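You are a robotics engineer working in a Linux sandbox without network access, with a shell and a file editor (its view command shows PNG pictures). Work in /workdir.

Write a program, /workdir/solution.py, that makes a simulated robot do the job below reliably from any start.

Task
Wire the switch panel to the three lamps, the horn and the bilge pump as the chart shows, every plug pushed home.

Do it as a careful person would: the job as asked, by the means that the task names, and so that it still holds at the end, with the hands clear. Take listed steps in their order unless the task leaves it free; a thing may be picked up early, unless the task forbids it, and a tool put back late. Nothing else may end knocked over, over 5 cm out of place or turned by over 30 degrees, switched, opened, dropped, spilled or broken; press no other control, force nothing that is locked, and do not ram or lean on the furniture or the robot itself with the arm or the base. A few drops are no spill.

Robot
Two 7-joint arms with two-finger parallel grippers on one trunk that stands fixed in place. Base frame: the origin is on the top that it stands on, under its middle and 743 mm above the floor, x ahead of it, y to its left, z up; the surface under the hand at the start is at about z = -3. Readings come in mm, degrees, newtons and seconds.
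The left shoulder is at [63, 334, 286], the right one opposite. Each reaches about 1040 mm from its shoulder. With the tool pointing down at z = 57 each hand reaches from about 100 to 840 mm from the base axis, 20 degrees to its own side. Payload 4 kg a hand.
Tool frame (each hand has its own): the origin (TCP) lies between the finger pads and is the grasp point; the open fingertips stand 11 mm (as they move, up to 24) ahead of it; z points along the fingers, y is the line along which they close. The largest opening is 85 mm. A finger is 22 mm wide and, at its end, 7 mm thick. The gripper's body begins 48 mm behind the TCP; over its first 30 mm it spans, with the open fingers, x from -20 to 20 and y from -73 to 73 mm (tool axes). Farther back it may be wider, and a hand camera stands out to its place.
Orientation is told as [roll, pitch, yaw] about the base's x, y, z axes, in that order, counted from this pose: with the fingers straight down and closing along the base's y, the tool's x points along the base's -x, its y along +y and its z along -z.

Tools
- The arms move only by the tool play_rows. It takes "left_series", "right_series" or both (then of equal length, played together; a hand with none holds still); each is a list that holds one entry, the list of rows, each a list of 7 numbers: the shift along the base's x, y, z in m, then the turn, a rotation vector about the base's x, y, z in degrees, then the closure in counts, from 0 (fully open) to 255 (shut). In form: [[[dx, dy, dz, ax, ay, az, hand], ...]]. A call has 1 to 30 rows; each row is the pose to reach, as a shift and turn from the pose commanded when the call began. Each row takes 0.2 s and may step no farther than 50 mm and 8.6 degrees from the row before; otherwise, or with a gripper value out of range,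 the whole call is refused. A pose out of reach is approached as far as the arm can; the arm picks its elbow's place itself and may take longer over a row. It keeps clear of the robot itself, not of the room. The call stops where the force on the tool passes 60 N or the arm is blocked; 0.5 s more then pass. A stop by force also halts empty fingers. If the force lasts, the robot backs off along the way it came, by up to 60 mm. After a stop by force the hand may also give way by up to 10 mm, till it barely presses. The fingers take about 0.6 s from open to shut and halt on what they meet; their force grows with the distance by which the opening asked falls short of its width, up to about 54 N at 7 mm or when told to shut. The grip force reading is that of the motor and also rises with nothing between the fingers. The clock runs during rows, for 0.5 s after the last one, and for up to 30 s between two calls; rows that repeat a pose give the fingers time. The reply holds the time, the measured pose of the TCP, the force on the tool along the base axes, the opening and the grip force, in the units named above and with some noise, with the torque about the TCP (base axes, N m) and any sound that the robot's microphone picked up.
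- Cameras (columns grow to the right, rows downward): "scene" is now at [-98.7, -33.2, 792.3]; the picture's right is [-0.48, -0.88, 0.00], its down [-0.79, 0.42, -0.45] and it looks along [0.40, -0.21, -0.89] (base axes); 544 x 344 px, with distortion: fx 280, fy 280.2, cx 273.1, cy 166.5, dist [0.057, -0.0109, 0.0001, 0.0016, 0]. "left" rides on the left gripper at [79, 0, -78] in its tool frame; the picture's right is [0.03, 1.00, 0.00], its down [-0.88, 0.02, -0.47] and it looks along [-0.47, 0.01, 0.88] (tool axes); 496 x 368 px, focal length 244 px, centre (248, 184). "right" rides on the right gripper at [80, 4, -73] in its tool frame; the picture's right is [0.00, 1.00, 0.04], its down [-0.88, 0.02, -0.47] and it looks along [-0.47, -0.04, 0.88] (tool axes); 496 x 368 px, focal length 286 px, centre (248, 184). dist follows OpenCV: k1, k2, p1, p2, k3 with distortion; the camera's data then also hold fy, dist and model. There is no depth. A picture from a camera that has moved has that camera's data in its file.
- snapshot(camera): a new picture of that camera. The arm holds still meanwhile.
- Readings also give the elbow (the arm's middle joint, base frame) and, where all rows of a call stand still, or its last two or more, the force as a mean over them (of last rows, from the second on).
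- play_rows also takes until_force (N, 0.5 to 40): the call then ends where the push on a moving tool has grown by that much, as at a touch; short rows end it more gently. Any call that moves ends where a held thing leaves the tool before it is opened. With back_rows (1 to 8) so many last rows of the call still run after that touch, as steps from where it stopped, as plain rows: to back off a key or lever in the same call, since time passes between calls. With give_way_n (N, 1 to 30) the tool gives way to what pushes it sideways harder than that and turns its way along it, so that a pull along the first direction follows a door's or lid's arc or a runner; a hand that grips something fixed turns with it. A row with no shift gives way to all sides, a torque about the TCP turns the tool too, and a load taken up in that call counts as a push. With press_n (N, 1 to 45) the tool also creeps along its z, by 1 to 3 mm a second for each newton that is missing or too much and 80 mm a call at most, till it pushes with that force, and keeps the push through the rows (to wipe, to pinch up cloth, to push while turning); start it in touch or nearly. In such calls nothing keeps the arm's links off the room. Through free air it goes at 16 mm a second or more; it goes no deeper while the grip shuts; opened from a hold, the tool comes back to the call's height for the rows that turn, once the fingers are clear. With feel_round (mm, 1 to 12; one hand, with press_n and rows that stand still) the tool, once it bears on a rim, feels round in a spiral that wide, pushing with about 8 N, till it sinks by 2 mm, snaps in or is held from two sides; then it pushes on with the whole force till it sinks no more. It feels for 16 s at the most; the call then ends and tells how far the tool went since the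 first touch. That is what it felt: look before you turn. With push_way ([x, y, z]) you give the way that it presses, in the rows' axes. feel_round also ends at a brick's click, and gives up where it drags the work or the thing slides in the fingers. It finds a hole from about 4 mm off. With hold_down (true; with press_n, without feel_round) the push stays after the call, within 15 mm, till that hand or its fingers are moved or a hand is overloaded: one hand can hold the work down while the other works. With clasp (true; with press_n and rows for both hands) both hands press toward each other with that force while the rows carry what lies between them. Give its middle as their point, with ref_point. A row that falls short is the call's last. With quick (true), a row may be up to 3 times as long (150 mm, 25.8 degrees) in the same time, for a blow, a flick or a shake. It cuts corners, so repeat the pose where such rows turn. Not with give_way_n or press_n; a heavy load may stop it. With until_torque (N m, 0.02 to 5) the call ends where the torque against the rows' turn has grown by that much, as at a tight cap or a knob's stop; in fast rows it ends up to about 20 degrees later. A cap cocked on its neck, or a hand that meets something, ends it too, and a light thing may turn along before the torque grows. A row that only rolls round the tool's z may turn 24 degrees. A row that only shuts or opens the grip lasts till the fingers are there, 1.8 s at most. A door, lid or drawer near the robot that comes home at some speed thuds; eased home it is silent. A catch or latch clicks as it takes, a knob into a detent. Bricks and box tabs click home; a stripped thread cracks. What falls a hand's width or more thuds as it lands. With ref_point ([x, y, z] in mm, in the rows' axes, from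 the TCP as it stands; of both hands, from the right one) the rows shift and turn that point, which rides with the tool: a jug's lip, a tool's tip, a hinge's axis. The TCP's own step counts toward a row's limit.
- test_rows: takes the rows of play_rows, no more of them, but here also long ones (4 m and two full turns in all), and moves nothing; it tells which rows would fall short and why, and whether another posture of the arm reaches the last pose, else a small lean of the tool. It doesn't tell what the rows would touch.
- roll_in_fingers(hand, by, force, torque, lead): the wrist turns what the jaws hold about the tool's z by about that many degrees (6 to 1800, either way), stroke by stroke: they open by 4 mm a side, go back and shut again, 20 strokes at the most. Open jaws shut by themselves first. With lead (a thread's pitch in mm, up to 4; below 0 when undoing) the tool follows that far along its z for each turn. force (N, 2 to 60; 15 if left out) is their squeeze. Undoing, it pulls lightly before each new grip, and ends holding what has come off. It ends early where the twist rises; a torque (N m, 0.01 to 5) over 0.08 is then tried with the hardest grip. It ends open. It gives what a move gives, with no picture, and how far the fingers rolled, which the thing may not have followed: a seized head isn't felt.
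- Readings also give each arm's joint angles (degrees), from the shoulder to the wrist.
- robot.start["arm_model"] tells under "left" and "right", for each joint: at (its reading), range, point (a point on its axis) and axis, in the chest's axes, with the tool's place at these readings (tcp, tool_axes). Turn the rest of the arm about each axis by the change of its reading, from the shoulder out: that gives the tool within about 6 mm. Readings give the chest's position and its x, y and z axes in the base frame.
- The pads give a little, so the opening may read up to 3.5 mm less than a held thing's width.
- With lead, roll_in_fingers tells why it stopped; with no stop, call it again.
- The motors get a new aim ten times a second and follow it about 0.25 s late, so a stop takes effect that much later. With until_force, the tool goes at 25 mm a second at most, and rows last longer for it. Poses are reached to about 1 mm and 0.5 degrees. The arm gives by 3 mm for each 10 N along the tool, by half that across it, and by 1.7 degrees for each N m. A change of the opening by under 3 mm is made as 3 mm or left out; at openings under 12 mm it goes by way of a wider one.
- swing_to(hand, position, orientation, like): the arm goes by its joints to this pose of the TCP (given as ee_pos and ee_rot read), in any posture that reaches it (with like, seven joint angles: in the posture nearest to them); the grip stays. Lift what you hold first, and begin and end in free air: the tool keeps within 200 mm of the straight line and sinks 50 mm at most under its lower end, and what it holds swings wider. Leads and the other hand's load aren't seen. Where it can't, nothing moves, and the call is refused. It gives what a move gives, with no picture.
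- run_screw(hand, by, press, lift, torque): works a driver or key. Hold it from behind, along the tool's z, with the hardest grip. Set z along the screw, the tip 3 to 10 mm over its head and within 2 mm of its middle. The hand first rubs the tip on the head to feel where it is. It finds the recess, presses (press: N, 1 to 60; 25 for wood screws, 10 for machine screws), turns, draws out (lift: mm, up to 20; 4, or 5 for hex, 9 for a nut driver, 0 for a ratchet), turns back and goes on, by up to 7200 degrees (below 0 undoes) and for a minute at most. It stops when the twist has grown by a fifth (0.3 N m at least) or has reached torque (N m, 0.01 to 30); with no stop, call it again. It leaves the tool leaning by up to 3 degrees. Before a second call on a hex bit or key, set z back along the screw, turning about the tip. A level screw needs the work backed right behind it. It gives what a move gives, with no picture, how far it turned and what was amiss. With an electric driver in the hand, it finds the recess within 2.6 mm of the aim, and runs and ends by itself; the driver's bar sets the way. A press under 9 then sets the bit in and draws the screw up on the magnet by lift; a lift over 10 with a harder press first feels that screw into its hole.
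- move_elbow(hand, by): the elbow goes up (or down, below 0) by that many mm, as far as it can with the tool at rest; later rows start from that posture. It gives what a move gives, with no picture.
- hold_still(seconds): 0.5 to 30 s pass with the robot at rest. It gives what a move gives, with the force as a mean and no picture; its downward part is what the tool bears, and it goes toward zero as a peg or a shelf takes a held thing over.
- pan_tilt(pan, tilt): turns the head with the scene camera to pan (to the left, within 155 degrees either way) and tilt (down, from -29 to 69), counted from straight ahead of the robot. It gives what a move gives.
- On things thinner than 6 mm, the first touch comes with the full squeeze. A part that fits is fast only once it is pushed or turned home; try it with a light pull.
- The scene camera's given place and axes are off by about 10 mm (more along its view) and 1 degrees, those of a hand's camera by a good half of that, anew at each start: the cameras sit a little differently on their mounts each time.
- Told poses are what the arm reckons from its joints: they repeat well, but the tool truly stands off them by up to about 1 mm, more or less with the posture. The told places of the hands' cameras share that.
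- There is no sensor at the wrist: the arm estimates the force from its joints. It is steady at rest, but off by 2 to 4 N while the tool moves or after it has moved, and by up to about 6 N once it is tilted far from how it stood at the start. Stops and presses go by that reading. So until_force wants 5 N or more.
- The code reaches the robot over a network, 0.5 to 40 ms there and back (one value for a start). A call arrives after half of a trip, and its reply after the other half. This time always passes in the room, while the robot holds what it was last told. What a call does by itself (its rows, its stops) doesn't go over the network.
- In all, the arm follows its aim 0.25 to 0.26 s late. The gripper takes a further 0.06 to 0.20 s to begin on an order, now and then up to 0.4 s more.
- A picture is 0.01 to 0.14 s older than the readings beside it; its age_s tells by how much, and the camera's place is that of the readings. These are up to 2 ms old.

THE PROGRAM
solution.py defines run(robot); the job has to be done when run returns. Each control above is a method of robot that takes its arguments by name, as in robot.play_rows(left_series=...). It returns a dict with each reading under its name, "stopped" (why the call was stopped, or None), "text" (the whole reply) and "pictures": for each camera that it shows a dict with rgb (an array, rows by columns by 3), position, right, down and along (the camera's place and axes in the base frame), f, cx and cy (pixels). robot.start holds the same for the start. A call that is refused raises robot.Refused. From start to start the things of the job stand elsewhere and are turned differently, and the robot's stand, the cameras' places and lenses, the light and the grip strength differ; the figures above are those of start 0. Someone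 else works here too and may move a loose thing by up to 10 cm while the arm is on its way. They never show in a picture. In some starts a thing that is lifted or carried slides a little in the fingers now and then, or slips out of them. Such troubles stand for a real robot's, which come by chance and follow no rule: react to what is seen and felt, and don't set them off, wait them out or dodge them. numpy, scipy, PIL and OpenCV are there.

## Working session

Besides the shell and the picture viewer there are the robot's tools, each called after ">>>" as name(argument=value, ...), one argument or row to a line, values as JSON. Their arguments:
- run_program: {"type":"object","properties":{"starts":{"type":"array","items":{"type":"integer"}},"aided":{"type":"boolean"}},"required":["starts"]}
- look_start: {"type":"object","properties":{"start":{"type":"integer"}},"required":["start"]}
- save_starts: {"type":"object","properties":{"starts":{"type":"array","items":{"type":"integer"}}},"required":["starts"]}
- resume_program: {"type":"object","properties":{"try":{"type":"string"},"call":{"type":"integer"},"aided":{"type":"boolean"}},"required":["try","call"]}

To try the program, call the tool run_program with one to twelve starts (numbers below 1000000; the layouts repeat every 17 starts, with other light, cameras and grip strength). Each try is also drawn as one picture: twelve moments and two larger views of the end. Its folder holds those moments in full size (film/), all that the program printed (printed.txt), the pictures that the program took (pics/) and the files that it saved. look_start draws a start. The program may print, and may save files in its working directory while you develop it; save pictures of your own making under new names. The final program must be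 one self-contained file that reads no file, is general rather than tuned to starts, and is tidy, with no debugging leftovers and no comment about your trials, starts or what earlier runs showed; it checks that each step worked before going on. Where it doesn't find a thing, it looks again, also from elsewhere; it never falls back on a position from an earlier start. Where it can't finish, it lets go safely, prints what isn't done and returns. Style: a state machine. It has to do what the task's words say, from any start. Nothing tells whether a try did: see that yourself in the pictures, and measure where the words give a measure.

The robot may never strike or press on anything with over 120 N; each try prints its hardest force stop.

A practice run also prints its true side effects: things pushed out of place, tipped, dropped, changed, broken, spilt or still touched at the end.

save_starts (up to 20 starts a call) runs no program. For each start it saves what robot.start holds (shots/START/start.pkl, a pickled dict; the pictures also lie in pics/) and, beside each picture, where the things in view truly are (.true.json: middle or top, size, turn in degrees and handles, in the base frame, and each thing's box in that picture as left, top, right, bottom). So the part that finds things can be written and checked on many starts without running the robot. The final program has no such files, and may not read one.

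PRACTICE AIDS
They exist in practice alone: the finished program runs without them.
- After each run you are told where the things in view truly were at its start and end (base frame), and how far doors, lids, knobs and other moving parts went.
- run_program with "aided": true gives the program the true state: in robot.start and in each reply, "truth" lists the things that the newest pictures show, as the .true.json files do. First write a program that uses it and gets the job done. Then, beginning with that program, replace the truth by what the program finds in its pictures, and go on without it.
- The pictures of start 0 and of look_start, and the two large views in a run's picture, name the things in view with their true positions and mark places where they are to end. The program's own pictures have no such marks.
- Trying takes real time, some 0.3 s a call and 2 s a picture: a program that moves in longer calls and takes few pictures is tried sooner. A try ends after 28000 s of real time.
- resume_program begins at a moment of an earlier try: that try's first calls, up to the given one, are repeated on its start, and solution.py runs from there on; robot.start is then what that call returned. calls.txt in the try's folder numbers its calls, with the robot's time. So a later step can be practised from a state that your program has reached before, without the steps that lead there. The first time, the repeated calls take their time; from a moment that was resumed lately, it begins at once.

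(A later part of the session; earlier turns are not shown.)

```bash
cd /workdir && cat src/70_job*
```

```text
# ---------------------------------------------------------------------------- the job

MOST_SETBACKS, MOST_SURVEYS = 25, 60
MOST_SETBACKS, MOST_SURVEYS = 10, 32  # DEBUG
TRAVEL_HEIGHT, CARRY_HEIGHT, CLEAR_OF_CORDS, STAND_OFF = 115.0, 66.0, 160.0, 17.0
# A plug's way home while its pin is just clear of the face, and once it has sunk into the hole.
PIN_CLEAR, PIN_SUNK = 13.0, 6.5
# Views of the panel that fix the board and a hand's camera: heading from the board's, roll, pitch, distance.
PANEL_VIEWS = ((0, 0, -20, 200), (35, 0, -20, 195), (-35, 0, -20, 195), (0, -22, -20, 200), (0, 0, -35, 235),
               (0, 22, -20, 200))
# Views of the table before the board, and more for when a plug is not found: x, y, pitch.
TABLE_VIEWS = ((-150, -210, 5), (-150, -40, 25), (-150, 130, 5), (-150, 300, 25))
MORE_VIEWS = ((-170, -330, 25), (-260, -120, 25), (-260, 45, 35), (-260, 210, 25), (-170, 420, 15))


class State(enum.Enum):
    LOCATE = enum.auto()
    CALIBRATE = enum.auto()
    READ_CHART = enum.auto()
    SURVEY = enum.auto()
    GRASP = enum.auto()
    CARRY = enum.auto()
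    FIND_HOLE = enum.auto()
    PUSH = enum.auto()
    SEAT = enum.auto()
    RELEASE = enum.auto()
    LAY_DOWN = enum.auto()
    RECOVER = enum.auto()
    FINISH = enum.auto()
    END = enum.auto()


class Job:
    """The state machine: each state's method does its step, checks it and returns the next state."""

    def __init__(self, robot):
        self.rig = Rig(robot)
        self.arms = [Arm(self.rig, hand) for hand in HANDS]
        self.workers, self.arm = [], None
        self.board, self.mounts, self.wiring = None, None, None
        self.chart_readings, self.snapped, self.filled = [], {}, {}
        self.tried, self.snagged = [], []
        self.planner, self.move, self.hold = None, None, None
        self.straight, self.idle_force = None, None
        self.setbacks, self.surveys, self.last_trouble = 0, 0, None

    def run(self):
        state = State.LOCATE
        while state is not State.END:
            log(state.name)  # DEBUG
            try:
                state = getattr(self, state.name.lower())()
            except Trouble as trouble:
                self.last_trouble = trouble
                log('TROUBLE', trouble)  # DEBUG
                self.setbacks += 1
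                if state is State.FINISH:
                    state = State.FINISH if self.setbacks <= MOST_SETBACKS + 5 else State.END
                elif self.setbacks <= MOST_SETBACKS or state in (State.CARRY, State.FIND_HOLE, State.PUSH):
                    state = State.RECOVER
                else:
                    state = State.FINISH
        self.report()

    def report(self):
        unwired = [colour for colour in COLOURS if list(self.filled.values()).count(colour) < 2]
        if unwired:
            print(f"Not wired: {', '.join(unwired)}. Last setback: {self.last_trouble}.")
        else:
            print("All five leads are wired.")

    # ---- helpers

    def height(self, above_table):
        return self.board.origin[2] + above_table

    def parking(self, arm):
        bearing, distance, height = (35, 340, 350) if arm in self.workers else (-12, 300, 430)
        return Pose(arm.shoulder * (1, 1, 0) + distance * along(bearing * arm.side) + height * UP, 0.0)

    def park(self, arm):
        """Take an arm aside; a swing gets it past what bars its way, and back into its working posture."""
        if arm not in self.workers:
            arm.tuck(self.parking(arm))
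            return
        if arm.strained:
            if arm.position[2] < self.height(250):
                arm.rise(self.height(300))
            arm.swing(self.parking(arm))
        arm.travel(self.parking(arm), self.height(220))

    def take_turn(self, arm):
        """Give the table to this arm, parking the other one."""
        if self.arm not in (None, arm):
            self.park(self.arm)
        self.arm = arm

    def view_of(self, target, distance, heading, roll, pitch, off_axis):
        """A picture of a place in the board frame, from the hand whose turn it is."""
        pose = self.arm.viewpoint(self.board.world(target), distance, self.board.heading + heading, roll, pitch,
                                  off_axis)
        far = np.linalg.norm(pose.position - self.arm.position) > 120
        self.arm.travel(pose, self.height(160 if far else 0), FULL_GAP)
        return self.arm.look()

    def sight(self, view, **options):
        return Sight(view.corrected(self.mounts[view.hand]), self.board, **options)

    def look_over_table(self, places):
        aside = 25 * (self.surveys % 3 - 1)
        places = places[::-1] if self.board.local(self.arm.position)[1] > 45 else places
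        return [self.sight(self.view_of((x, y + aside, 0), 350, 0, 0, pitch, 17)) for x, y, pitch in places]

    def check_seats(self, sights):
        """A socket is filled if its plug snapped home, is still seen there and was not heard to pop out."""
        seats = {socket: seat(self.board, colour, socket) for socket, colour in self.snapped.items()}
        seen = {socket for socket, plug in seats.items() if not is_missing(sights, plug)}
        newly_gone = (set(seats) - seen) & set(self.filled)
        if "pop" in self.rig.sounds and seen and not newly_gone:
            log(' stand out', {s: round(stand_out(sights, self.board, seats[s]), 1) for s in seen})  # DEBUG
            del self.snapped[max(seen, key=lambda socket: stand_out(sights, self.board, seats[socket]))]
        self.rig.sounds = ""
        self.filled = {socket: colour for socket, colour in self.snapped.items() if socket in seen}

    def holding(self):
        return self.hold is not None and (self.move.grip.on_cord or self.arm.gap > self.move.grip.width / 3)

    def pose_for(self, plug, roll=0.0):
        grip = self.move.grip
        return carrying(plug, self.hold, roll, grip.pose.pitch - grip.plug.pitch)

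    def home(self):
        return seat(self.board, self.move.grip.plug.colour, self.move.socket)

    def way_home(self):
        return self.home().position - self.arm.position - self.arm.axes @ self.hold

    def heard_snap(self):
        return "snap" in self.rig.sounds

    def press(self, limit, give):
        """Push inward step by step up to a force or the plug's snap, yielding sideways by `give` mm a newton."""
        inward, snapped = along(self.board.heading), self.heard_snap()
        for _ in range(20):
            force = self.arm.force - self.idle_force
            missing = limit + force @ inward
            if missing < 1 or self.heard_snap() != snapped or self.way_home() @ inward < -8:
                break
            step = np.clip(missing / 5 + 1.5, 0, 4.5) * inward + give * (force - force @ inward * inward)
            if not self.arm.nudge(step / 2, step, toward=self.straight):
                break

    def brace(self):
        """Roll the tool round the held plug and swivel the elbow, so that no joint of the wrist bears a push alone."""
        now, *rolled = [self.pose_for(self.home(), roll) for roll in (self.arm.pose.roll, *range(-24, 25, 6))]
        pose, swivel = self.arm.strongest([now] + [pose for pose in rolled if self.arm.reaches(pose)
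                                                   and not meets_board(self.board, pose, 26.0)])
        self.arm.pivot(self.board.sockets()[self.move.socket], pose.axes)
        self.arm.swivel_elbow(swivel)
        log(' way left', f"brace r{pose.roll:.0f} sw{swivel}/{swivel_of(self.arm.hand, self.rig.readings):.0f} {28.2 / wrist_load(self.arm.reading('joint angles')):.0f}N", {})  # DEBUG
        return pose.axes

    def draw_along(self, *poses, step=20.0, tries=1):
        """Carry what is held through the poses, gently; False if its cord holds it back."""
        arrived = all(any(self.arm.move(pose, step=step, until_force=10) for _ in range(tries)) for pose in poses)
        if not self.holding():
            raise Trouble(f"the {self.move.grip.plug.colour} lead slipped out of the fingers")
        if not arrived:
            self.snagged.append(self.move.grip)
        return arrived

    def lower(self, pose):
        """Lower what is held to the table or the first touch, but stay above anything seen under the fingers."""
        under_fingers = self.move.place.world(box(np.arange(-24, 15, 3), (-16, -12, -8, 8, 12, 16), (0,)))
        taken = np.nan_to_num(self.sight(self.arm.look()).at("taken", under_fingers[None])).mean()
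        log(' way left', 'under %.2f' % taken, {})  # DEBUG
        if self.arm.move(pose.shifted(20 * UP), step=2.5, until_force=7) and taken < 0.12:
            self.arm.move(pose, step=1.5, until_force=6)

    def let_go(self, rise):
        """Open the fingers a little and draw them up out of the leads."""
        self.hold = None
        self.arm.set_gap(max(self.arm.gap + 9, 14))
        self.arm.withdraw(rise)

    # ---- states

    def locate(self):
        """Find the board from the head, and put the arms that can work at it into their working posture."""
        for target in (None, (450, 0, 0), (400, -250, 0), (400, 250, 0), (650, -50, 0)):
            if target:
                self.rig.turn_head(np.array(target, float))
            self.board = find_board(self.rig.look_from_head(), self.rig.readings)
            if self.board:
                break
        else:
            for arm in self.arms:
                arm.tuck(self.parking(arm))
            raise Trouble("the board is not in view")
        self.workers = [arm for arm in reversed(self.arms) if self.board.local(arm.shoulder)[0] < 0]
        for arm in sorted(self.arms, key=lambda arm: -arm.side * arm.position[1]):
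            self.park(arm)
        self.arm = None
        self.rig.turn_head(self.board.world((0, 45, 0)))
        self.board = replace(find_board(self.rig.look_from_head(), self.rig.readings) or self.board, scale=1.0)
        return State.CALIBRATE

    def calibrate(self):
        """Measure the sockets and the hand cameras' mounts from several views of the sockets."""
        rough, sightings = self.board, []
        mounts = dict.fromkeys(HANDS, np.zeros(6))
        for arm in self.workers:
            self.take_turn(arm)
            devices = [y for y in (np.mean(DEVICE_SOCKETS[:3]), np.mean(DEVICE_SOCKETS[3:]))
                       if len(self.workers) == 1 or y * arm.side > 0]
            for y, (heading, roll, pitch, distance) in [(0, view) for view in PANEL_VIEWS] + [
                    (y, (0, 0, -20, 220)) for y in devices]:
                distance += 25 * (self.setbacks % 3)
                view = self.view_of((0, y, SOCKET_HEIGHT), distance, heading, roll, pitch, 27)
                pixels = (sight_sockets(view.corrected(mounts[arm.hand]), self.board, 22) if sightings
                          else first_sighting(view, rough))
                keep('socket', view=view, board=self.board); log(' sockets', list(pixels))  # DEBUG
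                if pixels:
                    sightings.append((view, pixels))
                    self.board, mounts, miss = adjust(rough, sightings)
            if sum(view.hand == arm.hand for view, _ in sightings) < 4 or miss > 1.0:
                raise Trouble("the views of the sockets do not agree")
        self.mounts = mounts
        log(' board', self.board.origin, self.board.heading, self.board.scale, miss, mounts)  # DEBUG
        return State.READ_CHART

    def read_chart(self):
        """Read which lead joins which two sockets, until two looks from different places agree."""
        self.take_turn(self.workers[-1 - self.setbacks // 3 % len(self.workers)])
        looks = len(self.chart_readings) + self.setbacks
        aside = (looks + 1) % 3 - 1
        views = [self.view_of((13, y + 20 * aside, BLOCK_TOP), 260, 0, 0, 0, 15) for y in (-240, 0, 285)]
        views.append(self.view_of(CHART_NAMES + (0, 50 * aside - 20, 0), 370 + 15 * (looks % 5), 0, 0, -32, 14))
        *labels, chart = [view.corrected(self.mounts[view.hand]) for view in views]
        keep('chart', view=chart, labels=labels, board=self.board)  # DEBUG
        wiring = wiring_from(read_chart(chart, self.board), read_labels(labels, self.board))
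        log(' wiring', wiring, DEBUG['likeness'].max(0).round(2).tolist())  # DEBUG
        if wiring not in self.chart_readings:
            self.chart_readings.append(wiring)
            return State.READ_CHART
        self.wiring = wiring
        return State.SURVEY

    def survey(self):
        """See which plugs are home and where the others lie, and choose the next move."""
        self.move = None
        self.surveys += 1
        if not self.arm.flipped:
            self.park(self.arm)
        sights = self.look_over_table(TABLE_VIEWS)
        self.check_seats(sights)
        if len(self.filled) == 2 * len(COLOURS) or self.surveys > MOST_SURVEYS or self.setbacks > MOST_SETBACKS:
            keep_survey(self, sights)  # DEBUG
            return State.FINISH
        seated = [seat(self.board, colour, socket) for socket, colour in self.filled.items()]
        survey = Survey(sights, self.board, seated)
        if len(survey.plugs + seated) < 2 * len(COLOURS):
            survey = Survey(sights + self.look_over_table(MORE_VIEWS), self.board, seated)
        keep_survey(self, survey.sights)  # DEBUG
        self.planner = Planner(survey, self.workers, self.wiring, self.filled, self.tried, self.snagged)
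        self.move = self.planner.next_move(self.arm)
        if self.move is None:
            self.take_turn(self.workers[self.surveys % len(self.workers)])
            raise Trouble("no loose plug can be taken")
        log_move(self)  # DEBUG
        return State.GRASP

    def grasp(self):
        """Look again from close above, then take the plug or cord."""
        grip, arm = self.move.grip, self.move.grip.arm
        self.take_turn(arm)
        arm.travel(grip.pose.shifted(-HOVER * grip.pose.axes[:, 2]), self.height(TRAVEL_HEIGHT), grip.gap)
        arm.mind_elbow()
        sight = self.sight(arm.look(), hidden_value=0.0)
        keep('close', view=sight.view)  # DEBUG
        plug = (fit_cord(sight, grip.plug) if grip.on_cord
                else refit_plug([sight] + self.planner.survey.sights, self.board, grip.plug))
        log_fit(self, plug)  # DEBUG
        if plug.likeness < 0.5 or np.linalg.norm((plug.position - grip.plug.position)[:2]) > 7:
            raise Trouble(f"the {plug.colour} lead is not where it was seen")
        hold = (grip.plug.position - grip.pose.position) @ grip.pose.axes
        pose = carrying(plug, hold, grip.pose.roll, grip.pose.pitch + plug.pitch - grip.plug.pitch)
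        grip = self.move.grip = replace(grip, plug=plug, pose=pose)
        arm.go(grip.pose.shifted(-(HOVER - 8) * grip.pose.axes[:, 2]))
        arm.move(grip.pose, step=5.0, until_force=7)
        if np.linalg.norm(arm.position - grip.pose.position) > 3:
            raise Trouble("the fingers met something on the way down")
        arm.set_gap(0)
        # A plug that lies on an edge is held across its diagonal, and a cord all but vanishes in the pads.
        if arm.gap > 1.5 * grip.width or arm.gap < 0.85 * grip.width and not grip.on_cord:
            raise Trouble(f"the fingers closed to {arm.gap:.1f} mm, not on the {grip.plug.colour} lead alone")
        self.hold = (grip.plug.position - arm.position) @ arm.axes * (1, 0, 1) + SETTLING
        self.snapped = {socket: colour for socket, colour in self.snapped.items()
                        if socket != self.move.socket and not sits_in(self.board, grip.plug, socket)}
        return State.LAY_DOWN if self.move.socket is None else State.CARRY

    def carry(self):
        """Bring the plug before its socket, over the other leads."""
        home = self.home()
        inward, start = along(home.heading), self.arm.pose
        roll = roll_at(self.arm, self.board, home, self.hold, self.pose_for(home).pitch)
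        if roll is None:
            raise Trouble("the socket is out of reach with this hold")
        if sits_in(self.board, self.move.grip.plug, self.move.socket):
            self.straight, self.idle_force = self.pose_for(home, start.roll).axes, self.arm.force
            self.arm.pivot(self.board.sockets()[self.move.socket], self.straight)
            return State.PUSH
        before = self.pose_for(home, roll).shifted(-STAND_OFF * inward)
        self.straight = before.axes
        lifted, over = (pose.at_height(self.height(CARRY_HEIGHT + GRIP_DEPTH)) for pose in (start, before))
        back = min(-75 - self.board.local(start.position)[0], 0) * inward
        way = self.arm.across(lifted.shifted(back), over.shifted(-45 * inward))
        if not self.draw_along(lifted, *way, over, before, tries=2):
            raise Trouble("the cord holds the plug back")
        log_held(self, self.sight(self.arm.look(), hidden_value=0.0))  # DEBUG
        return State.FIND_HOLE

    def find_hole(self):
        """Line the pin up, set it on the socket's rim and circle with it so that it settles in the middle."""
        arm, inward, left = self.arm, along(self.board.heading), along(self.board.heading + 90)
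        for _ in range(3):
            miss = self.way_home() - PIN_CLEAR * inward
            if np.linalg.norm(np.cross(miss, inward)) < 0.3 and abs(miss @ inward) < 2:
                break
            arm.nudge(miss, toward=self.straight)
        self.idle_force = arm.force
        self.press(6, 0.0)
        arm.nudge(*[min(1.5 + angle / 300, 3.4) * along(angle)[:2] @ (left, UP) for angle in range(0, 860, 36)],
                  np.zeros(3))
        log(' way left', round(self.way_home() @ inward, 1), {})  # DEBUG
        return State.PUSH

    def push(self):
        """Push the plug till it snaps home: straight, then braced and feeling round, then leaning if it lies askew."""
        arm, inward, straight = self.arm, along(self.board.heading), self.straight
        for attempt, lean in enumerate((0, 0, -5, -10, 5)):
            outside = self.way_home() @ inward > PIN_SUNK
            if outside and attempt > 1 or not self.holding():
                break
            if attempt == 1:
                straight = self.brace()
                if outside:
                    arm.feel_round(inward)
                    log(' way left', 'felt', {})  # DEBUG
            self.straight = straight @ turn("y", lean)
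            if attempt:
                arm.pivot(self.board.sockets()[self.move.socket], self.straight)
            if not self.heard_snap():
                self.press(46, 0.2)
            log(' way left', round(self.way_home() @ inward, 1), self.rig.sounds)  # DEBUG
            if self.heard_snap():
                log(' hole', -self.way_home() @ turn("z", self.board.heading))  # DEBUG
                return State.SEAT
            arm.relax()
        raise Trouble(f"the {self.move.grip.plug.colour} plug did not snap home")

    def seat(self):
        """Press the plug on to its stop, as it may snap in a little short of it."""
        push = (self.idle_force - self.arm.force) @ along(self.board.heading)
        self.press(np.clip(push + 6, 25, 46), 0.2)
        self.arm.relax()
        log(' way left', 'seat', round(self.way_home() @ along(self.board.heading), 1), self.rig.sounds)  # DEBUG
        return State.RELEASE

    def release(self):
        """Let go of the plug that is home."""
        self.snapped[self.move.socket] = self.filled[self.move.socket] = self.move.grip.plug.colour
        self.let_go(HOVER)
        return State.SURVEY

    def lay_down(self):
        """Leave what is held at a free place on the table."""
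        grip, arm = self.move.grip, self.arm
        place = self.pose_for(self.move.place).shifted(2 * UP)
        if self.move.dragged:
            arrived = self.draw_along(arm.pose.shifted(6 * UP), place.shifted(4 * UP))
        else:
            back = min(-50 - self.board.local(arm.position)[0], 0) * along(self.board.heading)
            if back.any():
                arm.move(arm.pose.shifted(back), step=5.0, until_force=40)
                self.rig.sounds = ""
            height = self.height(CARRY_HEIGHT + GRIP_DEPTH)
            arrived = self.draw_along(*arm.across(arm.pose.at_height(height), place.at_height(height)), step=2.5)
            if arrived:
                self.lower(place)
        self.tried.append(grip)
        self.let_go(HOVER if arrived else CLEAR_OF_CORDS)
        return State.SURVEY

    def recover(self):
        """Free the hand after a setback and take the job up again where it stands."""
        if self.mounts is None:
            return State.LOCATE
        if self.wiring is None:
            return State.READ_CHART
        if self.move and self.holding() and self.move.socket is not None:
            grip = self.move.grip
            held_back = bool(self.snagged) and self.snagged[-1] is grip
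            self.move = not held_back and self.planner.setting_aside(grip) or Move(0.0, grip, place=grip.plug)
            return State.LAY_DOWN
        if self.move:
            self.tried.append(self.move.grip)
        self.move = None
        if self.arm.asked_gap == 0 or self.arm.position[2] < self.height(70):
            self.let_go(CLEAR_OF_CORDS if self.hold is not None else HOVER)
        if self.arm.strained:
            self.park(self.arm)
        return State.SURVEY

    def finish(self):
        """Let go of anything held and take the hands clear."""
        if self.arm:
            if self.arm.asked_gap == 0:
                self.let_go(CLEAR_OF_CORDS)
            self.take_turn(None)
        return State.END


def run(robot):
    DEBUG['live'] = True  # DEBUG
    Job(robot).run()
```

```bash
cd /workdir && sed -n 108,195p src/60_plan.py
```

```text
        return [plug for plug in self.survey.plugs if plug.colour == colour] + self.seated(colour)

    def along_cord(self, plug):
        """Points of a plug's cord, and how far along the cord each lies from the plug."""
        points = self.cord_points(plug.colour, (CORD_RADIUS, 8, 14, 20, 27, 35))
        for known in self.known(plug.colour):
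            points = points[np.linalg.norm((points - known.position)[:, :2], axis=1) > -BOOT_END]
        points = np.vstack([plug.boot, points[::1 + len(points) // 1500]])
        hops = distance_matrix(points[:, :2], points[:, :2]) + 0.01
        ways = csgraph.dijkstra(hops * (1 + 2 * ramp(hops, 8, 30)), indices=0)
        return points[1:], ways[1:]

    def hidden_end(self, colour):
        """The likeliest place of a plug that is not seen, if any: where its colour lies thick at the cord's far end."""
        known = self.known(colour)
        if len(known) == 2:
            return []
        if known:
            points, ways = self.along_cord(known[0])
        else:
            points = self.cord_points(colour, (CORD_RADIUS, 8, 14))
            ways = CORD_LENGTH + self.board.local(points)[:, 0]
        thickness = (distance_matrix(points, points) < 10).sum(axis=1)
        order = np.argsort((np.minimum(ways, CORD_LENGTH) + 3 * thickness) * (ways < 1.6 * CORD_LENGTH))
        return [Plug(colour, point, self.board.heading) for point in points[order[-1:]]]

    def obstacles(self, plug, width):
        """Points about a plug or a piece of cord: those the fingers must miss, and cords that they may press on."""
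        local = np.moveaxis(np.mgrid[3:49:5, -36:34:1.5, -33:34:1.5], 0, -1)[..., (1, 2, 0)]
        points = np.append(plug.position[:2], self.board.origin[2]) + local @ turn("z", plug.heading).T
        others = [other for other in self.survey.plugs if other is not plug]
        known = plug.solids(width / 2 + 3) + [other.solids(BODY_HALF + 1)[0] for other in others]
        low, high = points[:3], points[3:]
        cords = [low[self.survey.agreed("taken", low, without=known) > 0.6]]
        cords += [high[self.survey.agreed(colour, high) > 0.5] for colour in set(self.filled.values()) - {plug.colour}]
        hard = [np.zeros((0, 3))] + [other.surface() for other in others]
        stiff_tail = box(np.arange(BOOT_END - 20, BOOT_END, 3), (-CORD_RADIUS, CORD_RADIUS), (0,))
        hard += [home.world(stiff_tail) for colour in COLOURS for home in self.seated(colour)]
        return np.vstack(hard + cords if width == CORD_WIDTH else hard), np.vstack(cords)

    def covered(self, plug):
        """Whether a plug is hidden or another lead's cord runs over it."""
        if not plug.likeness:
            return True
        top = plug.world(box(np.arange(-12, 13, 1.5), np.arange(-4.5, 5, 1.5), (BODY_HALF,)))
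        over = top + np.arange(2, 30, 4)[:, None, None] * UP
        return any((self.survey.agreed(colour, over) > 0.7).sum() > 5
                   and any((sight.at(colour, top[None]) > 0.8).sum() > 5 for sight in self.survey.sights)
                   for colour in COLOURS if colour != plug.colour)

    def placement(self, arm, plug, width, offsets, lean, obstacles):
        """The best grip with the tool at this lean, or None where the fingers find no room."""
        roll, pitch = lean[0], lean[1] + plug.pitch
        axes, grips = tool_axes(plug.heading, roll, pitch), []
        floors, overreach = ((0.8,), -0.5) if width == CORD_WIDTH else ((1.8, 2 * CORD_RADIUS + 0.6), 2.0)

        def clearance(points, tcp, gap):
            x, y, z = ((points - tcp) @ axes).T
            above = finger_reach(gap) - z
            return np.maximum(np.abs(x) - 11, np.abs(y) - gap / 2 - 7 - 0.12 * above)[above > -3].min(initial=8.0)

        for offset, left, right in itertools.product(offsets, (7.0, 4.5, 2.5), (7.0, 4.5, 2.5)):
            gap = width + left + right
            middle = plug.position + offset * plug.frame[:, 0] + (left - right) / 2 * axes[:, 1]
            room = middle[2] - self.board.origin[2] - np.abs(axes[2, :2]) @ (11, gap / 2 + 7)
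            depths = [max(GRIP_DEPTH, finger_reach(width) + (room - floor) / axes[2, 2]) for floor in floors]
            hard, soft = (clearance(points, middle - depths[0] * axes[:, 2], gap) for points in obstacles)
            depth = depths[-1 if soft < 1 else 0]
            tcp = middle - depth * axes[:, 2]
            if hard > 0 and depth < finger_reach(width) + overreach:
                cost = (1.2 / (hard + 1) + 0.7 * ramp(soft, 4, -8) + 0.8 / left + 0.8 / right
                        + abs(offset - offsets[0]) / 15 + np.hypot(1.5 * lean[0], lean[1]) / 25
                        + self.bad_record(arm, tcp, plug.colour, width) + wrist_distance(arm.hand, tcp, axes) / 2000)
                grips.append(Grip(arm, plug, Pose(tcp, plug.heading, roll, pitch), gap, cost, width))
        return next((grip for grip in sorted(grips, key=lambda grip: grip.cost)
                     if not meets_board(self.board, grip.pose, grip.gap, self.filled) and arm.reaches(grip.pose)), None)

    def bad_record(self, arm, position, colour, width):
        """The cost of repeating a grip that has not helped; a snag counts less once its lead has been moved."""
        distances = [(np.linalg.norm(position - grip.pose.position), grip.arm) for grip in self.tried]
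        latest = next((grip for grip in reversed(self.tried) if grip.plug.colour == colour), None)
        snags = [grip for grip in self.snagged if grip.plug.colour == colour and grip.width == width]
        return (sum((1.5 * (distance < 5) + (distance < 30)) * (1 if by is arm else 0.6) for distance, by in distances)
                + sum(3 if grip is latest else 1 for grip in snags))

    def best_grip(self, arm, plug, width, offsets, obstacles, suits=lambda pitch: True):
        """The grip with the least lean that the arm reaches and whose pitch suits what is to follow."""
        def free(lean):
```

```bash
cd /workdir && cat src/20_arm.py
```

```text
# ---------------------------------------------------------------------------- the arms

SHOULDERS = {"left": np.array([60.0, 330.0, 286.0]), "right": np.array([60.0, -330.0, 286.0])}
UPPER_ARM, FOREARM, WRIST_TO_TCP = 421.0, 314.4, 309.6
WRIST_RANGE = (262.0, 715.0)
FULL_GAP = 85.0
# The arms' bases and the mast, and how far ahead a hand passes them however it is turned.
POSTS, PAST_POSTS = np.array([SHOULDERS["left"][:2], SHOULDERS["right"][:2], (0.0, 0.0)]), 270.0
# The elbow's swivel for reaching the whole table, and how far each joint may go either way, with some room left.
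ELBOW_OUT, JOINT_ENDS = 55.0, (167, 120, 167, 141, 167, 110, 167)


def finger_reach(gap):
    """How far the fingertips stand ahead of the TCP at this opening."""
    return float(np.interp(gap, (0, 15, 31, 52, 68, 85), (24.4, 24.4, 23.6, 20.8, 16.9, 11.0)))


def gripper_solids(tcp, tool, gap, margin=0.0):
    """The fingers and the gripper's body as convex solids."""
    half, tip = gap / 2, finger_reach(gap) + margin
    solids = [box((-38, 38), (-45, 45), (-140, -48 + margin))]
    for side in (-1, 1):
        def level(width, inner, outer, z):
            return box((-width - margin, width + margin), (side * (inner - margin), side * (outer + margin)), (z,))
        solids.append(np.vstack([level(11, half, half + 7, tip), level(11, half, half + 14, tip - 38)]))
        solids.append(np.vstack([level(14, half, half + 30, tip - 37), level(19, half / 3, 66, -72)]))
    return [tcp + corners @ tool.T for corners in solids]


def behind_fingers(view, margin):
    """The pixels of a hand camera's view that its own fingers hide."""
    return view.outline(gripper_solids(view.tcp, view.tool, view.gap, margin)[1:])


def robot_solids(readings):
    """The mast and both arms as generous convex solids."""
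    ball = np.vstack([np.eye(3), -np.eye(3), box(*[(-0.6, 0.6)] * 3)])
    limbs = [(np.zeros(3), 200 * UP, 80), (np.array([-30.0, 0.0, 0.0]), np.array([-600.0, 0.0, 0.0]), 150)]
    for hand in HANDS:
        shoulder, elbow = SHOULDERS[hand], np.array(readings[hand + "_elbow"])
        tcp = np.array(readings[hand + "_ee_pos"])
        ahead = (turn("xyz", *readings[hand + "_ee_rot"]) @ TOOL_DOWN)[:, 2]
        wrist = tcp - WRIST_TO_TCP * ahead
        limbs += [(shoulder * (1, 1, 0), shoulder, 85), (shoulder, elbow, 65), (elbow, wrist, 60),
                  (wrist, tcp, 55), (tcp - 150 * ahead, tcp - 40 * ahead, 100)]
    return [np.vstack([a + radius * ball, b + radius * ball]) for a, b, radius in limbs]


def clears_posts(tcp, tool):
    """Whether a hand and its camera keep off the mast and both arm bases."""
    rim = tcp + np.array([(0, 50, -70), (0, -50, -70), (90, 0, -80), (55, 45, -165), (55, -45, -165),
                          (-40, 0, -150)]) @ tool.T
    return np.linalg.norm(rim[:, None, :2] - POSTS, axis=-1).min() > 85


def wrist_distance(hand, position, tool):
    return float(np.linalg.norm(position - WRIST_TO_TCP * tool[:, 2] - SHOULDERS[hand]))


def elbow_circle(wrist):
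    """The circle on which the elbow can lie, from the shoulder: its middle, its top and its left."""
    distance = np.linalg.norm(wrist)
    line = wrist / distance
    foot = min((UPPER_ARM ** 2 - FOREARM ** 2 + distance ** 2) / (2 * distance), UPPER_ARM - 1)
    top = UP - line * line[2]
    top *= np.sqrt(UPPER_ARM ** 2 - foot ** 2) / np.linalg.norm(top)
    return line * foot, top, np.cross(top, line)


def swivel_of(hand, readings):
    """How far the elbow is swung outward from its highest place."""
    tool = turn("xyz", *readings[hand + "_ee_rot"]) @ TOOL_DOWN
    _, top, left = elbow_circle(readings[hand + "_ee_pos"] - WRIST_TO_TCP * tool[:, 2] - SHOULDERS[hand])
    elbow = readings[hand + "_elbow"] - SHOULDERS[hand]
    return heading_of((elbow @ top, elbow @ left * np.sign(SHOULDERS[hand][1])))


def joints_for(hand, position, tool, swivel=ELBOW_OUT):
    """Approximate joint angles for a pose, with the elbow swung out and the wrist flipped."""
    if hand == "right":
        mirror = np.diag([1.0, -1.0, 1.0])
        position, tool = mirror @ position, mirror @ tool @ mirror
    wrist = position - WRIST_TO_TCP * tool[:, 2] - SHOULDERS["left"]
    middle, top, left = elbow_circle(wrist)
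    elbow = middle + along(swivel)[:2] @ (top, left)
    q1, q2 = heading_of(elbow), np.degrees(np.arccos(elbow[2] / UPPER_ARM))
    forearm = turn("ZY", q1, q2).T @ (wrist - elbow)
    q3, q4 = heading_of(forearm), np.degrees(np.arccos(forearm[2] / np.linalg.norm(forearm)))
    rest = (turn("ZY", q1, q2) @ turn("ZY", q3, q4)).T @ tool
    q5, q6 = heading_of(rest[:, 2]), np.degrees(np.arccos(np.clip(rest[2, 2], -1, 1)))
    q7 = heading_of((rest[2, 0], -rest[2, 1]))
    return wrap([-q1, q2, q3, q4, q5 + 180, -q6, q7 + 180])


def wrist_load(joints):
    """The share of a push along the tool's x that the more loaded of the wrist's two bending joints bears."""
    bend, twist = np.radians(joints[5:])
    return max(abs(np.cos(twist)), abs(np.sin(twist) * np.sin(bend)))


@dataclass
class Pose:
    position: np.ndarray
    heading: float
    roll: float = 0.0
    pitch: float = 0.0

    @property
    def axes(self):
        return tool_axes(self.heading, self.roll, self.pitch)

    def shifted(self, by):
        return replace(self, position=self.position + by)

    def at_height(self, z):
        return replace(self, position=np.array([*self.position[:2], z]))


class Rig:
    """The robot and its latest readings."""

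    def __init__(self, robot):
        self.robot = robot
        self.readings = dict(robot.start)
        self.sounds = ""

    def call(self, control, **arguments):
        try:
            reply = getattr(self.robot, control)(**arguments)
        except self.robot.Refused as refusal:
            raise Trouble(f"{control} was refused: {refusal}") from refusal
        if "clock" in reply:
            self.readings = reply
        self.sounds += str(reply.get("heard", ""))
        trace_call(control, arguments, reply)  # DEBUG
        return reply

    def look_from_head(self):
        return View.of(self.call("snapshot", camera="scene")["pictures"]["scene"])

    def turn_head(self, target):
        line = target - np.array(self.robot.start["pictures"]["scene"]["position"])
        tilt = np.degrees(np.arctan2(-line[2], np.linalg.norm(line[:2])))
        self.call("pan_tilt", pan=heading_of(line), tilt=float(min(tilt, 68.0)))


class Arm:
    """One arm with its gripper and hand camera."""

    def __init__(self, rig, hand):
        self.rig, self.hand = rig, hand
        self.side = 1.0 if hand == "left" else -1.0
        self.shoulder = SHOULDERS[hand]
        self.asked_gap, self.barred = FULL_GAP, False
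        self.aim_position, self.aim_axes = self.position, self.axes
        self.pose = self.measured_pose()
        self.camera_place = (rig.robot.start["pictures"][hand]["position"] - self.position) @ self.axes

    def reading(self, name):
        return np.array(self.rig.readings[f"{self.hand}_{name}"], float)

    @property
    def position(self):
        return self.reading("ee_pos")

    @property
    def axes(self):
        return turn("xyz", *self.reading("ee_rot")) @ TOOL_DOWN

    @property
    def gap(self):
        return float(self.reading("finger_gap"))

    @property
    def force(self):
        return self.reading("contact_force")

    @property
    def flipped(self):
        return self.reading("joint angles")[5] < 0

    def measured_pose(self, near_heading=0.0):
        heading, roll, pitch = Rotation.from_matrix(self.axes @ TOOL_DOWN).as_euler("ZXY", degrees=True)
        return Pose(self.position, near_heading + float(wrap(heading - near_heading)), roll, pitch)

    def wound(self, pose, before=None):
        """The same pose with its heading within the wrist's turning range; a small turn from `before` never unwinds."""
        middle = heading_of(pose.position - self.shoulder) - 25 * self.side
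        if before and abs(wrap(pose.heading - before.heading)) < 10 and abs(before.heading - middle) < 190:
            middle = before.heading
        return replace(pose, heading=middle + float(wrap(pose.heading - middle)))

    def reaches(self, pose):
        axes = pose.axes
        return (WRIST_RANGE[0] <= wrist_distance(self.hand, pose.position, axes) <= WRIST_RANGE[1]
                and clears_posts(pose.position, axes))

    def leaned(self, pose):
        """The pose's axes, leaned just enough about the TCP to keep the wrist in range."""
        axes = pose.axes
        for _ in range(45):
            distance = wrist_distance(self.hand, pose.position, axes)
            missing = np.clip(distance, *WRIST_RANGE) - distance
            if abs(missing) < 0.2:
                break
            pivot = np.cross(pose.position - self.shoulder, axes[:, 2])
            angle = np.clip(missing / WRIST_TO_TCP, -0.02, 0.02)
            axes = Rotation.from_rotvec(pivot / np.linalg.norm(pivot) * angle).as_matrix() @ axes
        return axes

    def viewpoint(self, target, distance, heading, roll, pitch, off_axis):
        """A pose within reach, near these angles, whose camera sees `target` at `off_axis` from the tool's z."""
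        sight = self.camera_place + distance * turn("y", -off_axis)[:, 2]
        changes = itertools.product((0, -20, 20, -40, 40), range(-42, 43, 6), range(-20, 21, 10))
        for change in sorted(changes, key=lambda change: np.linalg.norm(change)):
            angles = np.add((heading, roll, pitch), change)
            pose = Pose(target - tool_axes(*angles) @ sight, *angles)
            if self.reaches(pose):
                return pose
        raise Trouble(f"the {self.hand} hand cannot look at that place")

    def route(self, poses, step, turn_step=7.0):
        """Steps of at most one row each through the poses, as (pose, axes)."""
        steps, last, last_axes = [], self.pose, self.aim_axes
        for pose in poses:
            pose = self.wound(pose, last)
            start = np.array([*last.position, last.heading, last.roll, last.pitch])
            change = np.array([*pose.position, pose.heading, pose.roll, pose.pitch]) - start
            count = int(np.ceil(max(np.linalg.norm(change[:3]) / step, np.linalg.norm(change[3:]) / turn_step)))
            for share in np.arange(1, count + 1) / count:
                values = start + share * change
                last = Pose(values[:3], *values[3:])
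                swing = Rotation.from_matrix(self.leaned(last) @ last_axes.T).as_rotvec(degrees=True)
                parts = max(int(np.ceil(np.linalg.norm(swing) / 8.2)), 1)
                before = steps[-1][0].position if steps else self.pose.position
                for part in np.arange(1, parts + 1) / parts:
                    axes = Rotation.from_rotvec(swing * part, degrees=True).as_matrix() @ last_axes
                    steps.append((replace(last, position=before + part * (last.position - before)), axes))
                last_axes = steps[-1][1]
        return steps or [(last, last_axes)]

    def across(self, start, end):
        """The way from one pose to another: straight, or round the posts where it would come too near to them."""
        if all(clears_posts(pose.position, axes) for pose, axes in self.route((start, end), 40.0)):
            return [start, end]
        return [start, *(pose.shifted((max(PAST_POSTS - pose.position[0], 0), 0, 0)) for pose in (start, end)), end]

    def series(self, steps):
        counts = 255 if self.asked_gap <= 0 else int(np.clip(round((85.4 - self.asked_gap) / 0.336), 0, 255))
        rows = [[*((pose.position - self.aim_position) / 1000).tolist(),
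                 *Rotation.from_matrix(axes @ self.aim_axes.T).as_rotvec(degrees=True).tolist(), counts]
                for pose, axes in steps]
        return {self.hand + "_series": [rows]}

    def play(self, steps, **options):
        """Play up to 30 rows; True if the last one was reached with no stop."""
        reply = self.rig.call("play_rows", **self.series(steps), **options)
        self.pose, self.aim_axes = steps[-1]
        self.aim_position = self.pose.position
        self.barred = "out of reach" in reply["text"]
        if reply.get("stopped") or self.barred:
            nearest = min(steps, key=lambda step: np.linalg.norm(step[0].position - self.position)
                          + angle_between(step[1], self.axes))[0]
            self.take_measured_pose(nearest.heading)
            return False
        return True

    def take_measured_pose(self, near_heading):
        self.pose, self.aim_position, self.aim_axes = self.measured_pose(near_heading), self.position, self.axes

    def move(self, *poses, gap=None, step=40.0, **options):
        """Go through the poses; True if the last one was reached."""
        self.asked_gap = self.asked_gap if gap is None else gap
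        steps, rows = self.route(poses, step), min(int(320 / step), 30)
        for first in range(0, len(steps), rows):
            if first:
                self.mind_elbow()
            if not self.play(steps[first:first + rows], **options):
                return False
        # Stops leave the robot's aim slightly off the one kept here; the readings pull it back.
        miss = self.position - self.aim_position
        share = 1.0 if np.linalg.norm(miss) > 3 and np.linalg.norm(self.force) < 5 else 0.35
        twist = Rotation.from_matrix(self.axes @ self.aim_axes.T).as_rotvec()
        self.aim_position = self.aim_position + share * miss
        self.aim_axes = Rotation.from_rotvec(share * twist).as_matrix() @ self.aim_axes
        return np.linalg.norm(miss) < 6

    def go(self, *poses, **options):
        if not self.move(*poses, **options):
            raise Trouble(f"the {self.hand} hand did not get there")

    def travel(self, pose, floor, gap=None):
        """Go to a pose through free air, no lower than `floor` on the way across."""
        self.mind_elbow()
        way = self.across(*(end.at_height(max(end.position[2], floor)) for end in (self.pose, pose)))
        self.go(*way, pose, gap=gap)

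    def rise(self, z):
        """Go up to a height, stepping aside first where the robot itself is in the way."""
        for aside in [np.zeros(3)] + [70 * along(heading) for heading in (0, 45, -45, 90, -90, 180)]:
            clear = self.pose.shifted(aside)
            steps = self.route((clear, clear.at_height(z)), 40.0)[:30]
            if "fall short" not in self.rig.call("test_rows", **self.series(steps))["text"]:
                self.play(steps)
                return

    @property
    def strained(self):
        """Whether the arm's last move fell short or it has left the posture in which it reaches the whole table."""
        return self.barred or not (self.flipped and 20 < swivel_of(self.hand, self.rig.readings) < 115)

    def swivel_elbow(self, wanted):
        swivel = swivel_of(self.hand, self.rig.readings)
        _, top, _ = elbow_circle(self.position - WRIST_TO_TCP * self.axes[:, 2] - self.shoulder)
        by = top[2] * (along(wanted)[0] - along(swivel)[0])
        if abs(by) > 15 and swivel > 0:
            self.rig.call("move_elbow", hand=self.hand, by=float(by))

    def mind_elbow(self):
        """Keep the elbow swung out, where all joints of the flipped wrist are far from their ends."""
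        if self.flipped and abs(swivel_of(self.hand, self.rig.readings) - ELBOW_OUT) > 16:
            self.swivel_elbow(ELBOW_OUT)

    def strongest(self, poses):
        """The pose, near the first one, and the elbow's swivel with which the wrist can push hard."""
        def cost(choice):
            pose, swivel = choice
            joints = joints_for(self.hand, pose.position, pose.axes, swivel)
            cramped = (np.abs(joints) > JOINT_ENDS).any() or joints[5] > -15
            change = abs(pose.roll - poses[0].roll) + abs(swivel - ELBOW_OUT) / 3
            return cramped + max(wrist_load(joints), 0.7) + change / 1000
        return min(itertools.product(poses, range(25, 76, 5)), key=cost)

    def tuck(self, pose):
        """Go to a pose with the elbow at its highest, where it keeps off a wall beside the arm."""
        self.rig.call("move_elbow", hand=self.hand, by=150.0)
        self.go(pose)

    def nudge(self, *shifts, toward=None):
        """Shift the aim through these offsets, turning it by what the tool's measured axes lack of `toward`."""
        lack = Rotation.from_matrix((self.axes if toward is None else toward) @ self.axes.T).as_rotvec(degrees=True)
        axes = Rotation.from_rotvec(np.clip(lack, -4.5, 4.5), degrees=True).as_matrix() @ self.aim_axes
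        return self.play([(replace(self.pose, position=self.aim_position + shift), axes) for shift in shifts])

    def pivot(self, point, axes):
        """Turn the tool about a point until it has these axes."""
        swing = Rotation.from_matrix(axes @ self.axes.T).as_rotvec()
        rows = max(4, int(np.degrees(np.linalg.norm(swing)) / 3))
        turns = Rotation.from_rotvec(np.linspace(1 / rows, 1, rows)[:, None] * swing).as_matrix()
        self.play([(replace(self.pose, position=point + part @ (self.aim_position - point)), part @ self.aim_axes)
                   for part in turns])

    def feel_round(self, way):
        """Press what is held this way and let it feel for a hole."""
        self.play([(replace(self.pose, position=self.aim_position), self.aim_axes)] * 11,
                  press_n=26, feel_round=7, push_way=way.tolist())
        self.take_measured_pose(self.pose.heading)

    def withdraw(self, distance):
        """Draw the fingers back along their length, giving way to any cord that has caught on them."""
        top = self.pose.shifted(-distance * self.axes[:, 2])
        for limit in (10, 10, 15, 25, 40):
            before = self.force
            if self.move(top, step=15.0, until_force=limit):
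                return
            start = self.position
            self.move(self.pose.shifted(45 * along(heading_of(self.force - before))), step=15.0, until_force=15)
            top = top.shifted(self.position - start + 25 * UP)
        raise Trouble(f"the {self.hand} hand is caught")

    def relax(self):
        """Bring the aim back to where the tool is, so that it presses no more."""
        pose = self.measured_pose(self.pose.heading)
        halfway = Rotation.from_matrix([self.aim_axes, self.axes]).mean().as_matrix()
        self.play([(replace(pose, position=(self.aim_position + self.position) / 2), halfway), (pose, self.axes)])

    def set_gap(self, gap):
        self.asked_gap = gap
        self.nudge(np.zeros(3), np.zeros(3))

    def swing(self, pose):
        """Go to a pose with the wrist flipped, so that it turns freely either way about plugs that point outward."""
        axes = pose.axes
        self.rig.call("swing_to", hand=self.hand, position=pose.position.tolist(),
                      orientation=Rotation.from_matrix(axes @ TOOL_DOWN).as_euler("xyz", degrees=True).tolist(),
                      like=joints_for(self.hand, pose.position, axes).tolist())
        self.take_measured_pose(self.wound(pose).heading)
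        self.barred = False

    def look(self):
        picture = self.rig.call("snapshot", camera=self.hand)["pictures"][self.hand]
        return View.of(picture, hand=self.hand, tcp=self.position, tool=self.axes, gap=self.gap)
```

```bash
cd /workdir && cat src/50_leads.py; ls runs | tail -30
```

```text
# ---------------------------------------------------------------------------- the leads

# A plug at its nominal size. Its frame has its origin in the body's middle and x along the pin.
BODY_END, BODY_HALF, PIN_END, BOOT_END, CORD_RADIUS = 14.0, 7.7, 24.0, -25.0, 2.5
# For each colour, the range of its hue and the vividness at which it begins to count and counts in full.
HUES = {"red": ((-16, 30), (0.2, 0.6)), "brown": ((-58, -16), (0.14, 0.34)), "yellow": ((-112, -58), (0.22, 0.6)),
        "green": ((-175, -115), (0.18, 0.5))}
BODY_MAPS = {colour: "bright" if colour == "white" else colour for colour in COLOURS}


class Sight:
    """A hand camera's view, sorted into maps of the leads' colours and of what is dark; NaN where hidden."""

    def __init__(self, view, board, hidden_value=np.nan):
        self.view = view
        rgb = cv2.GaussianBlur(view.rgb.astype(np.float32), (0, 0), 0.6)
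        hidden = behind_fingers(view, 0.5)
        on_board = view.outline([board.world(box((PLANK[0][0] - 1, 600), PLANK[1], PLANK[2])), *board.blocks()])
        table = view.outline([board.world(box((-300, -20), (-340, 430), (0,)))]) & ~hidden
        rgb /= np.median(rgb[table if table.sum() > 500 else ~hidden], axis=0)
        tint = tint_of(rgb)
        vividness = np.linalg.norm(tint, axis=-1) * ramp(rgb.max(axis=-1), 0.25, 0.45)
        hue = np.degrees(np.arctan2(tint[..., 1], tint[..., 0]))
        hue += 20 * np.minimum(vividness, 1) ** 2 * (np.abs(hue + 30) < 20)  # Brown is never as vivid as red.
        grey = rgb.mean(axis=-1)
        bare = ((vividness < 0.13) & (grey > 0.55) & ~hidden & ~on_board).astype(np.float32)
        around = (cv2.blur(grey * bare, (45, 45)) + 1e-3) / (cv2.blur(bare, (45, 45)) + 1e-3)
        window = 2 * int(min(28 * view.focal[0] / (view.position[2] - board.origin[2]), 60)) + 1
        level = cv2.medianBlur(np.clip(160 * np.where(bare > 0, grey, around), 1, 255).astype(np.uint8), window)
        shade = grey * 160 / level
        maps = {colour: (low < hue) * (hue <= high) * ramp(vividness, *span)
                for colour, ((low, high), span) in HUES.items()}
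        ridge = cv2.morphologyEx(cv2.GaussianBlur(shade, (0, 0), 0.6), cv2.MORPH_TOPHAT, np.ones((9, 9)))
        thin_line = cv2.dilate(ramp(ridge, 0.04, 0.1) * ramp(shade, 1.0, 1.06), np.ones((2, 2)))
        maps["bright"] = ramp(shade, 1.09, 1.25) * ramp(vividness, 0.24, 0.12)
        maps["white"] = np.maximum(maps["bright"], thin_line * ramp(vividness, 0.24, 0.12))
        taken = np.max([*maps.values(), 2 * cv2.blur(maps["bright"] ** 2, (3, 3))], axis=0)
        maps["taken"] = np.where(on_board, np.nan, taken)
        maps["dark"] = ramp(shade, 0.7, 0.48) * ramp(vividness, 0.5, 0.25)
        self.maps = {name: np.where(hidden, hidden_value, image).astype(np.float32) for name, image in maps.items()}

    def at(self, name, points):
        return self.view.sample(self.maps[name], points, np.nan)


@dataclass
class Plug:
    colour: str
    position: np.ndarray
    heading: float
    pitch: float = 0.0
    likeness: float = 0.0

    @property
    def frame(self):
        return turn("ZY", self.heading, self.pitch)

    @property
    def boot(self):
        return self.position + BOOT_END * self.frame[:, 0]

    def world(self, points):
        return self.position + points @ self.frame.T

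    def solids(self, half):
        """The body, this wide to either side, and the line of its pin and boot, as generous convex solids."""
        return [self.world(box((-18, 18), (-half, half), (-half, half))), self.world(box((-36, 28), (-6, 6), (-6, 6)))]

    def surface(self):
        """Points on the body's edges and along the boot and the pin."""
        body = box(np.linspace(-BODY_END, BODY_END, 9), (-BODY_HALF, BODY_HALF), (-BODY_HALF, BODY_HALF))
        return self.world(np.vstack([body, box(np.linspace(BOOT_END, PIN_END, 13), (-3, 3), (0,))]))


def seat(board, colour, socket):
    """A plug as it stands when it is home in this socket."""
    return Plug(colour, board.sockets()[socket] - BODY_END * board.scale * along(board.heading), board.heading)


def sits_in(board, plug, socket):
    """Whether a plug is so near to its seat that its pin is in the hole."""
    home = seat(board, plug.colour, socket)
    return np.linalg.norm(home.position - plug.position) < 12 and abs(wrap(home.heading - plug.heading)) < 25


def is_missing(sights, plug):
    """Whether sights show the place of a plug and none of them shows its colour there."""
    top = plug.world(box((-8, -4, 0, 4, 8), (-3, 0, 3), (BODY_HALF,)))[None]
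    return np.fmax.reduce([sight.at(BODY_MAPS[plug.colour], top).mean() for sight in sights]) < 0.6


def plug_likeness(sights, colour, positions, frames, scale):
    """How well a plug at each of these poses explains the sights that show it whole, from 0 to 1."""
    body = BODY_MAPS[colour]
    steps = np.linspace(-3.5, 3.5, 8)
    weights = -steps * np.exp(-steps ** 2 / 6)
    weights /= weights.clip(0).sum()
    rim = np.vstack([box((-10, -5, 0, 5, 10), (-BODY_HALF, BODY_HALF), (7,)), box((BODY_END,), (-4.5, 4.5), (7,)),
                     box((-BODY_END,), (-1.5, 1.5), (6,))])
    outward = np.where(np.abs(rim[:, :1]) == BODY_END, np.sign(rim) * (1, 0, 0), np.sign(rim) * (0, 1, 0))
    top, stub = box((-9, -3, 3, 9), (-4, 0, 4), (BODY_HALF,)), box((-28, -32), (-6.5, 0, 6.5), (1,))
    boot = box((-18.5, -20, -21.5), (-1, 1), (2,))
    total, count = np.zeros(len(positions)), np.zeros(len(positions))

    def at(sight, name, points):
        return sight.at(name, positions[:, None] + scale * points @ frames.transpose(0, 2, 1))

    for sight in sights:
        camera = ((sight.view.position - positions)[:, None] @ frames)[:, 0]
        edges = np.repeat(rim[None], len(positions), axis=0)
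        if colour != "white":  # Only the top of a white plug stands out from the table.
            edges[:, :-2, 2] *= np.where(((camera[:, None] - rim) * outward).sum(axis=-1) > 0, -1, 1)[:, :-2]
        across = (edges[:, :, None] + steps[:, None] * outward[:, None]).reshape(len(positions), -1, 3)
        contrast = at(sight, body, across).reshape(len(positions), -1, len(steps)) @ weights
        cord = at(sight, colour, stub).reshape(-1, 2, 3).mean(axis=1)
        likeness = (0.4 * contrast.mean(axis=1) + 0.25 * at(sight, body, top).mean(axis=1)
                    + 0.25 * at(sight, "dark", boot).mean(axis=1) + 0.1 * (cord.max(axis=1) - 2 * cord.min(axis=1)))
        weight = np.isfinite(likeness) / (camera ** 2).sum(axis=-1)
        total, count = total + weight * np.nan_to_num(likeness), count + weight
    return total / (count + 1e-12)


def fit_plug(sights, board, guess, steps=(2.0, 2.0, 2.0, 8.0, 6.0)):
    """The plug's pose near a guess; it lies flat on the table unless the sights show otherwise."""
    rest = board.origin[2] + BODY_HALF * board.scale

    def plug_at(p):
        return replace(guess, position=guess.position + turn("z", guess.heading) @ p[:3],
                       heading=guess.heading + p[3], pitch=guess.pitch + p[4])

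    def score(p):
        plug = plug_at(p)
        lift, tilt = plug.position[2] - rest, abs(np.sin(np.radians(plug.pitch))) * BODY_END
        intrusion = max(tilt - lift, board.local(plug.boot)[0], 0)
        return (plug_likeness(sights, plug.colour, plug.position[None], plug.frame[None], board.scale)[0]
                - 0.03 * np.tanh(abs(lift) / 3) - 0.03 * np.tanh(tilt / 3) - 0.05 * intrusion)

    best, likeness = climb(score, np.zeros(5), steps, 4)
    return replace(plug_at(best), likeness=likeness)


def refit_plug(sights, board, guess):
    """The pose of a plug that was seen before; its cord may hold its tail up, so that it stands on its pin."""
    propped = replace(guess, position=guess.world(np.array([-3.0, 0.0, 6.0])), pitch=20.0)
    return max((fit_plug(sights, board, start) for start in (guess, propped)), key=lambda fit: fit.likeness)


def stand_out(sights, board, plug):
    """How far the sights show a plug behind its seat."""
    return (plug.position - fit_plug(sights, board, plug, (4.0, 0, 0, 0, 0)).position) @ plug.frame[:, 0]


def fit_cord(sight, guess):
    """A piece of cord, given in the form of a plug, shifted sideways to where a close sight shows it."""
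    sides = np.arange(-9.0, 10.0)
    profile = np.nan_to_num(sight.at(guess.colour, guess.world(box((-6, 0, 6), sides, (0,))).reshape(3, -1, 3)))
    side = np.clip((profile * sides).sum() / (profile.sum() + 1), -4, 4)
    return replace(guess, position=guess.position + side * guess.frame[:, 1], likeness=min(profile.sum() / 6, 1))


class Survey:
    """What several sights show of the table before the board."""

    def __init__(self, sights, board, seated):
        self.sights, self.board = sights, board
        self.plugs = [plug for colour in COLOURS for plug in self.find_plugs(colour, seated)]

    def agreed(self, name, points, unseen=0.0, without=()):
        """The least value of a map among the nearer sights that show each point clear of the solids `without`."""
        values = np.array([sight.at(name, points) for sight in self.sights])
        away = np.array([np.linalg.norm((points - sight.view.position)[..., :2], axis=-1) for sight in self.sights])
        values[away > np.where(np.isnan(values), np.inf, away).min(axis=0) + 190] = np.nan
        for sight, value in zip(self.sights, values) if len(without) else ():
            value[sight.view.sample(sight.view.outline(without).astype(np.float32), points) > 0.5] = np.nan
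        return np.nan_to_num(np.fmin.reduce(values), nan=unseen)

    def layer(self, height, cell=2.0):
        return self.board.world(lattice((-14, 540, height), (-cell, 0, 0), (0, -cell, 0),
                                        int(380 / cell), int(1000 / cell)))

    def find_plugs(self, colour, seated):
        """The loose plugs of a colour; `seated` holds the plugs that are known to be in sockets."""
        known = [plug for plug in seated if plug.colour == colour]
        middles = []
        for height in BODY_HALF + np.array([0.0, 7.0, 15.0, 22.0, 29.0]) if len(known) < 2 else ():
            grid = self.layer(height)
            filled = cv2.blur(self.agreed(BODY_MAPS[colour], grid + (BODY_HALF - 1) * UP), (5, 5))
            middles += list(grid[filled > 0.55][::1 if height == BODY_HALF else 3])
        if not middles:
            return []
        middles = np.array(middles[::1 + len(middles) // 1000])
        headings = np.tile(np.arange(0.0, 360.0, 15.0), len(middles))
        middles = np.repeat(middles, 24, axis=0)
        scores = plug_likeness(self.sights, colour, middles, turn("z", headings), self.board.scale)
        scores -= 0.08 * (self.board.local(middles)[:, 2] > BODY_HALF + 1)
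        found = []

        def unexplained(points):
            bodies = [plug.solids(BODY_HALF + 1)[0] for plug in known + found]
            return self.agreed(BODY_MAPS[colour], points[None] + (BODY_HALF - 1) * UP, without=bodies)[0] > 0.4

        for _ in range(4):
            scores *= unexplained(middles)
            best = scores.argmax()
            if scores[best] < 0.4 or len(known + found) == 2:
                break
            scores[np.linalg.norm(middles - middles[best], axis=-1) < 10] = 0
            plug = max((fit_plug(self.sights, self.board, Plug(colour, middles[best], headings[best] + about))
                        for about in (0, 180)), key=lambda fit: fit.likeness)
            if plug.likeness > 0.55 and unexplained(plug.world(box((-8, 0, 8), (0,), (0,)))).sum() > 1:
                found.append(plug)
        return found
047_start68065
048_start163935
048_start231693
048_start353747
048_start368443
048_start579987
048_start612809
048_start627722
048_start637457
048_start809736
048_start812334
048_start865942
048_start900672
049_start140121
049_start377416
049_start400625
049_start477399
049_start586624
049_start634613
049_start66914
049_start72351
049_start774449
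049_start854931
049_start91512
049_start916919
050_start854931
050_start916919
051_start72351
052_start72351
053_start72351
```

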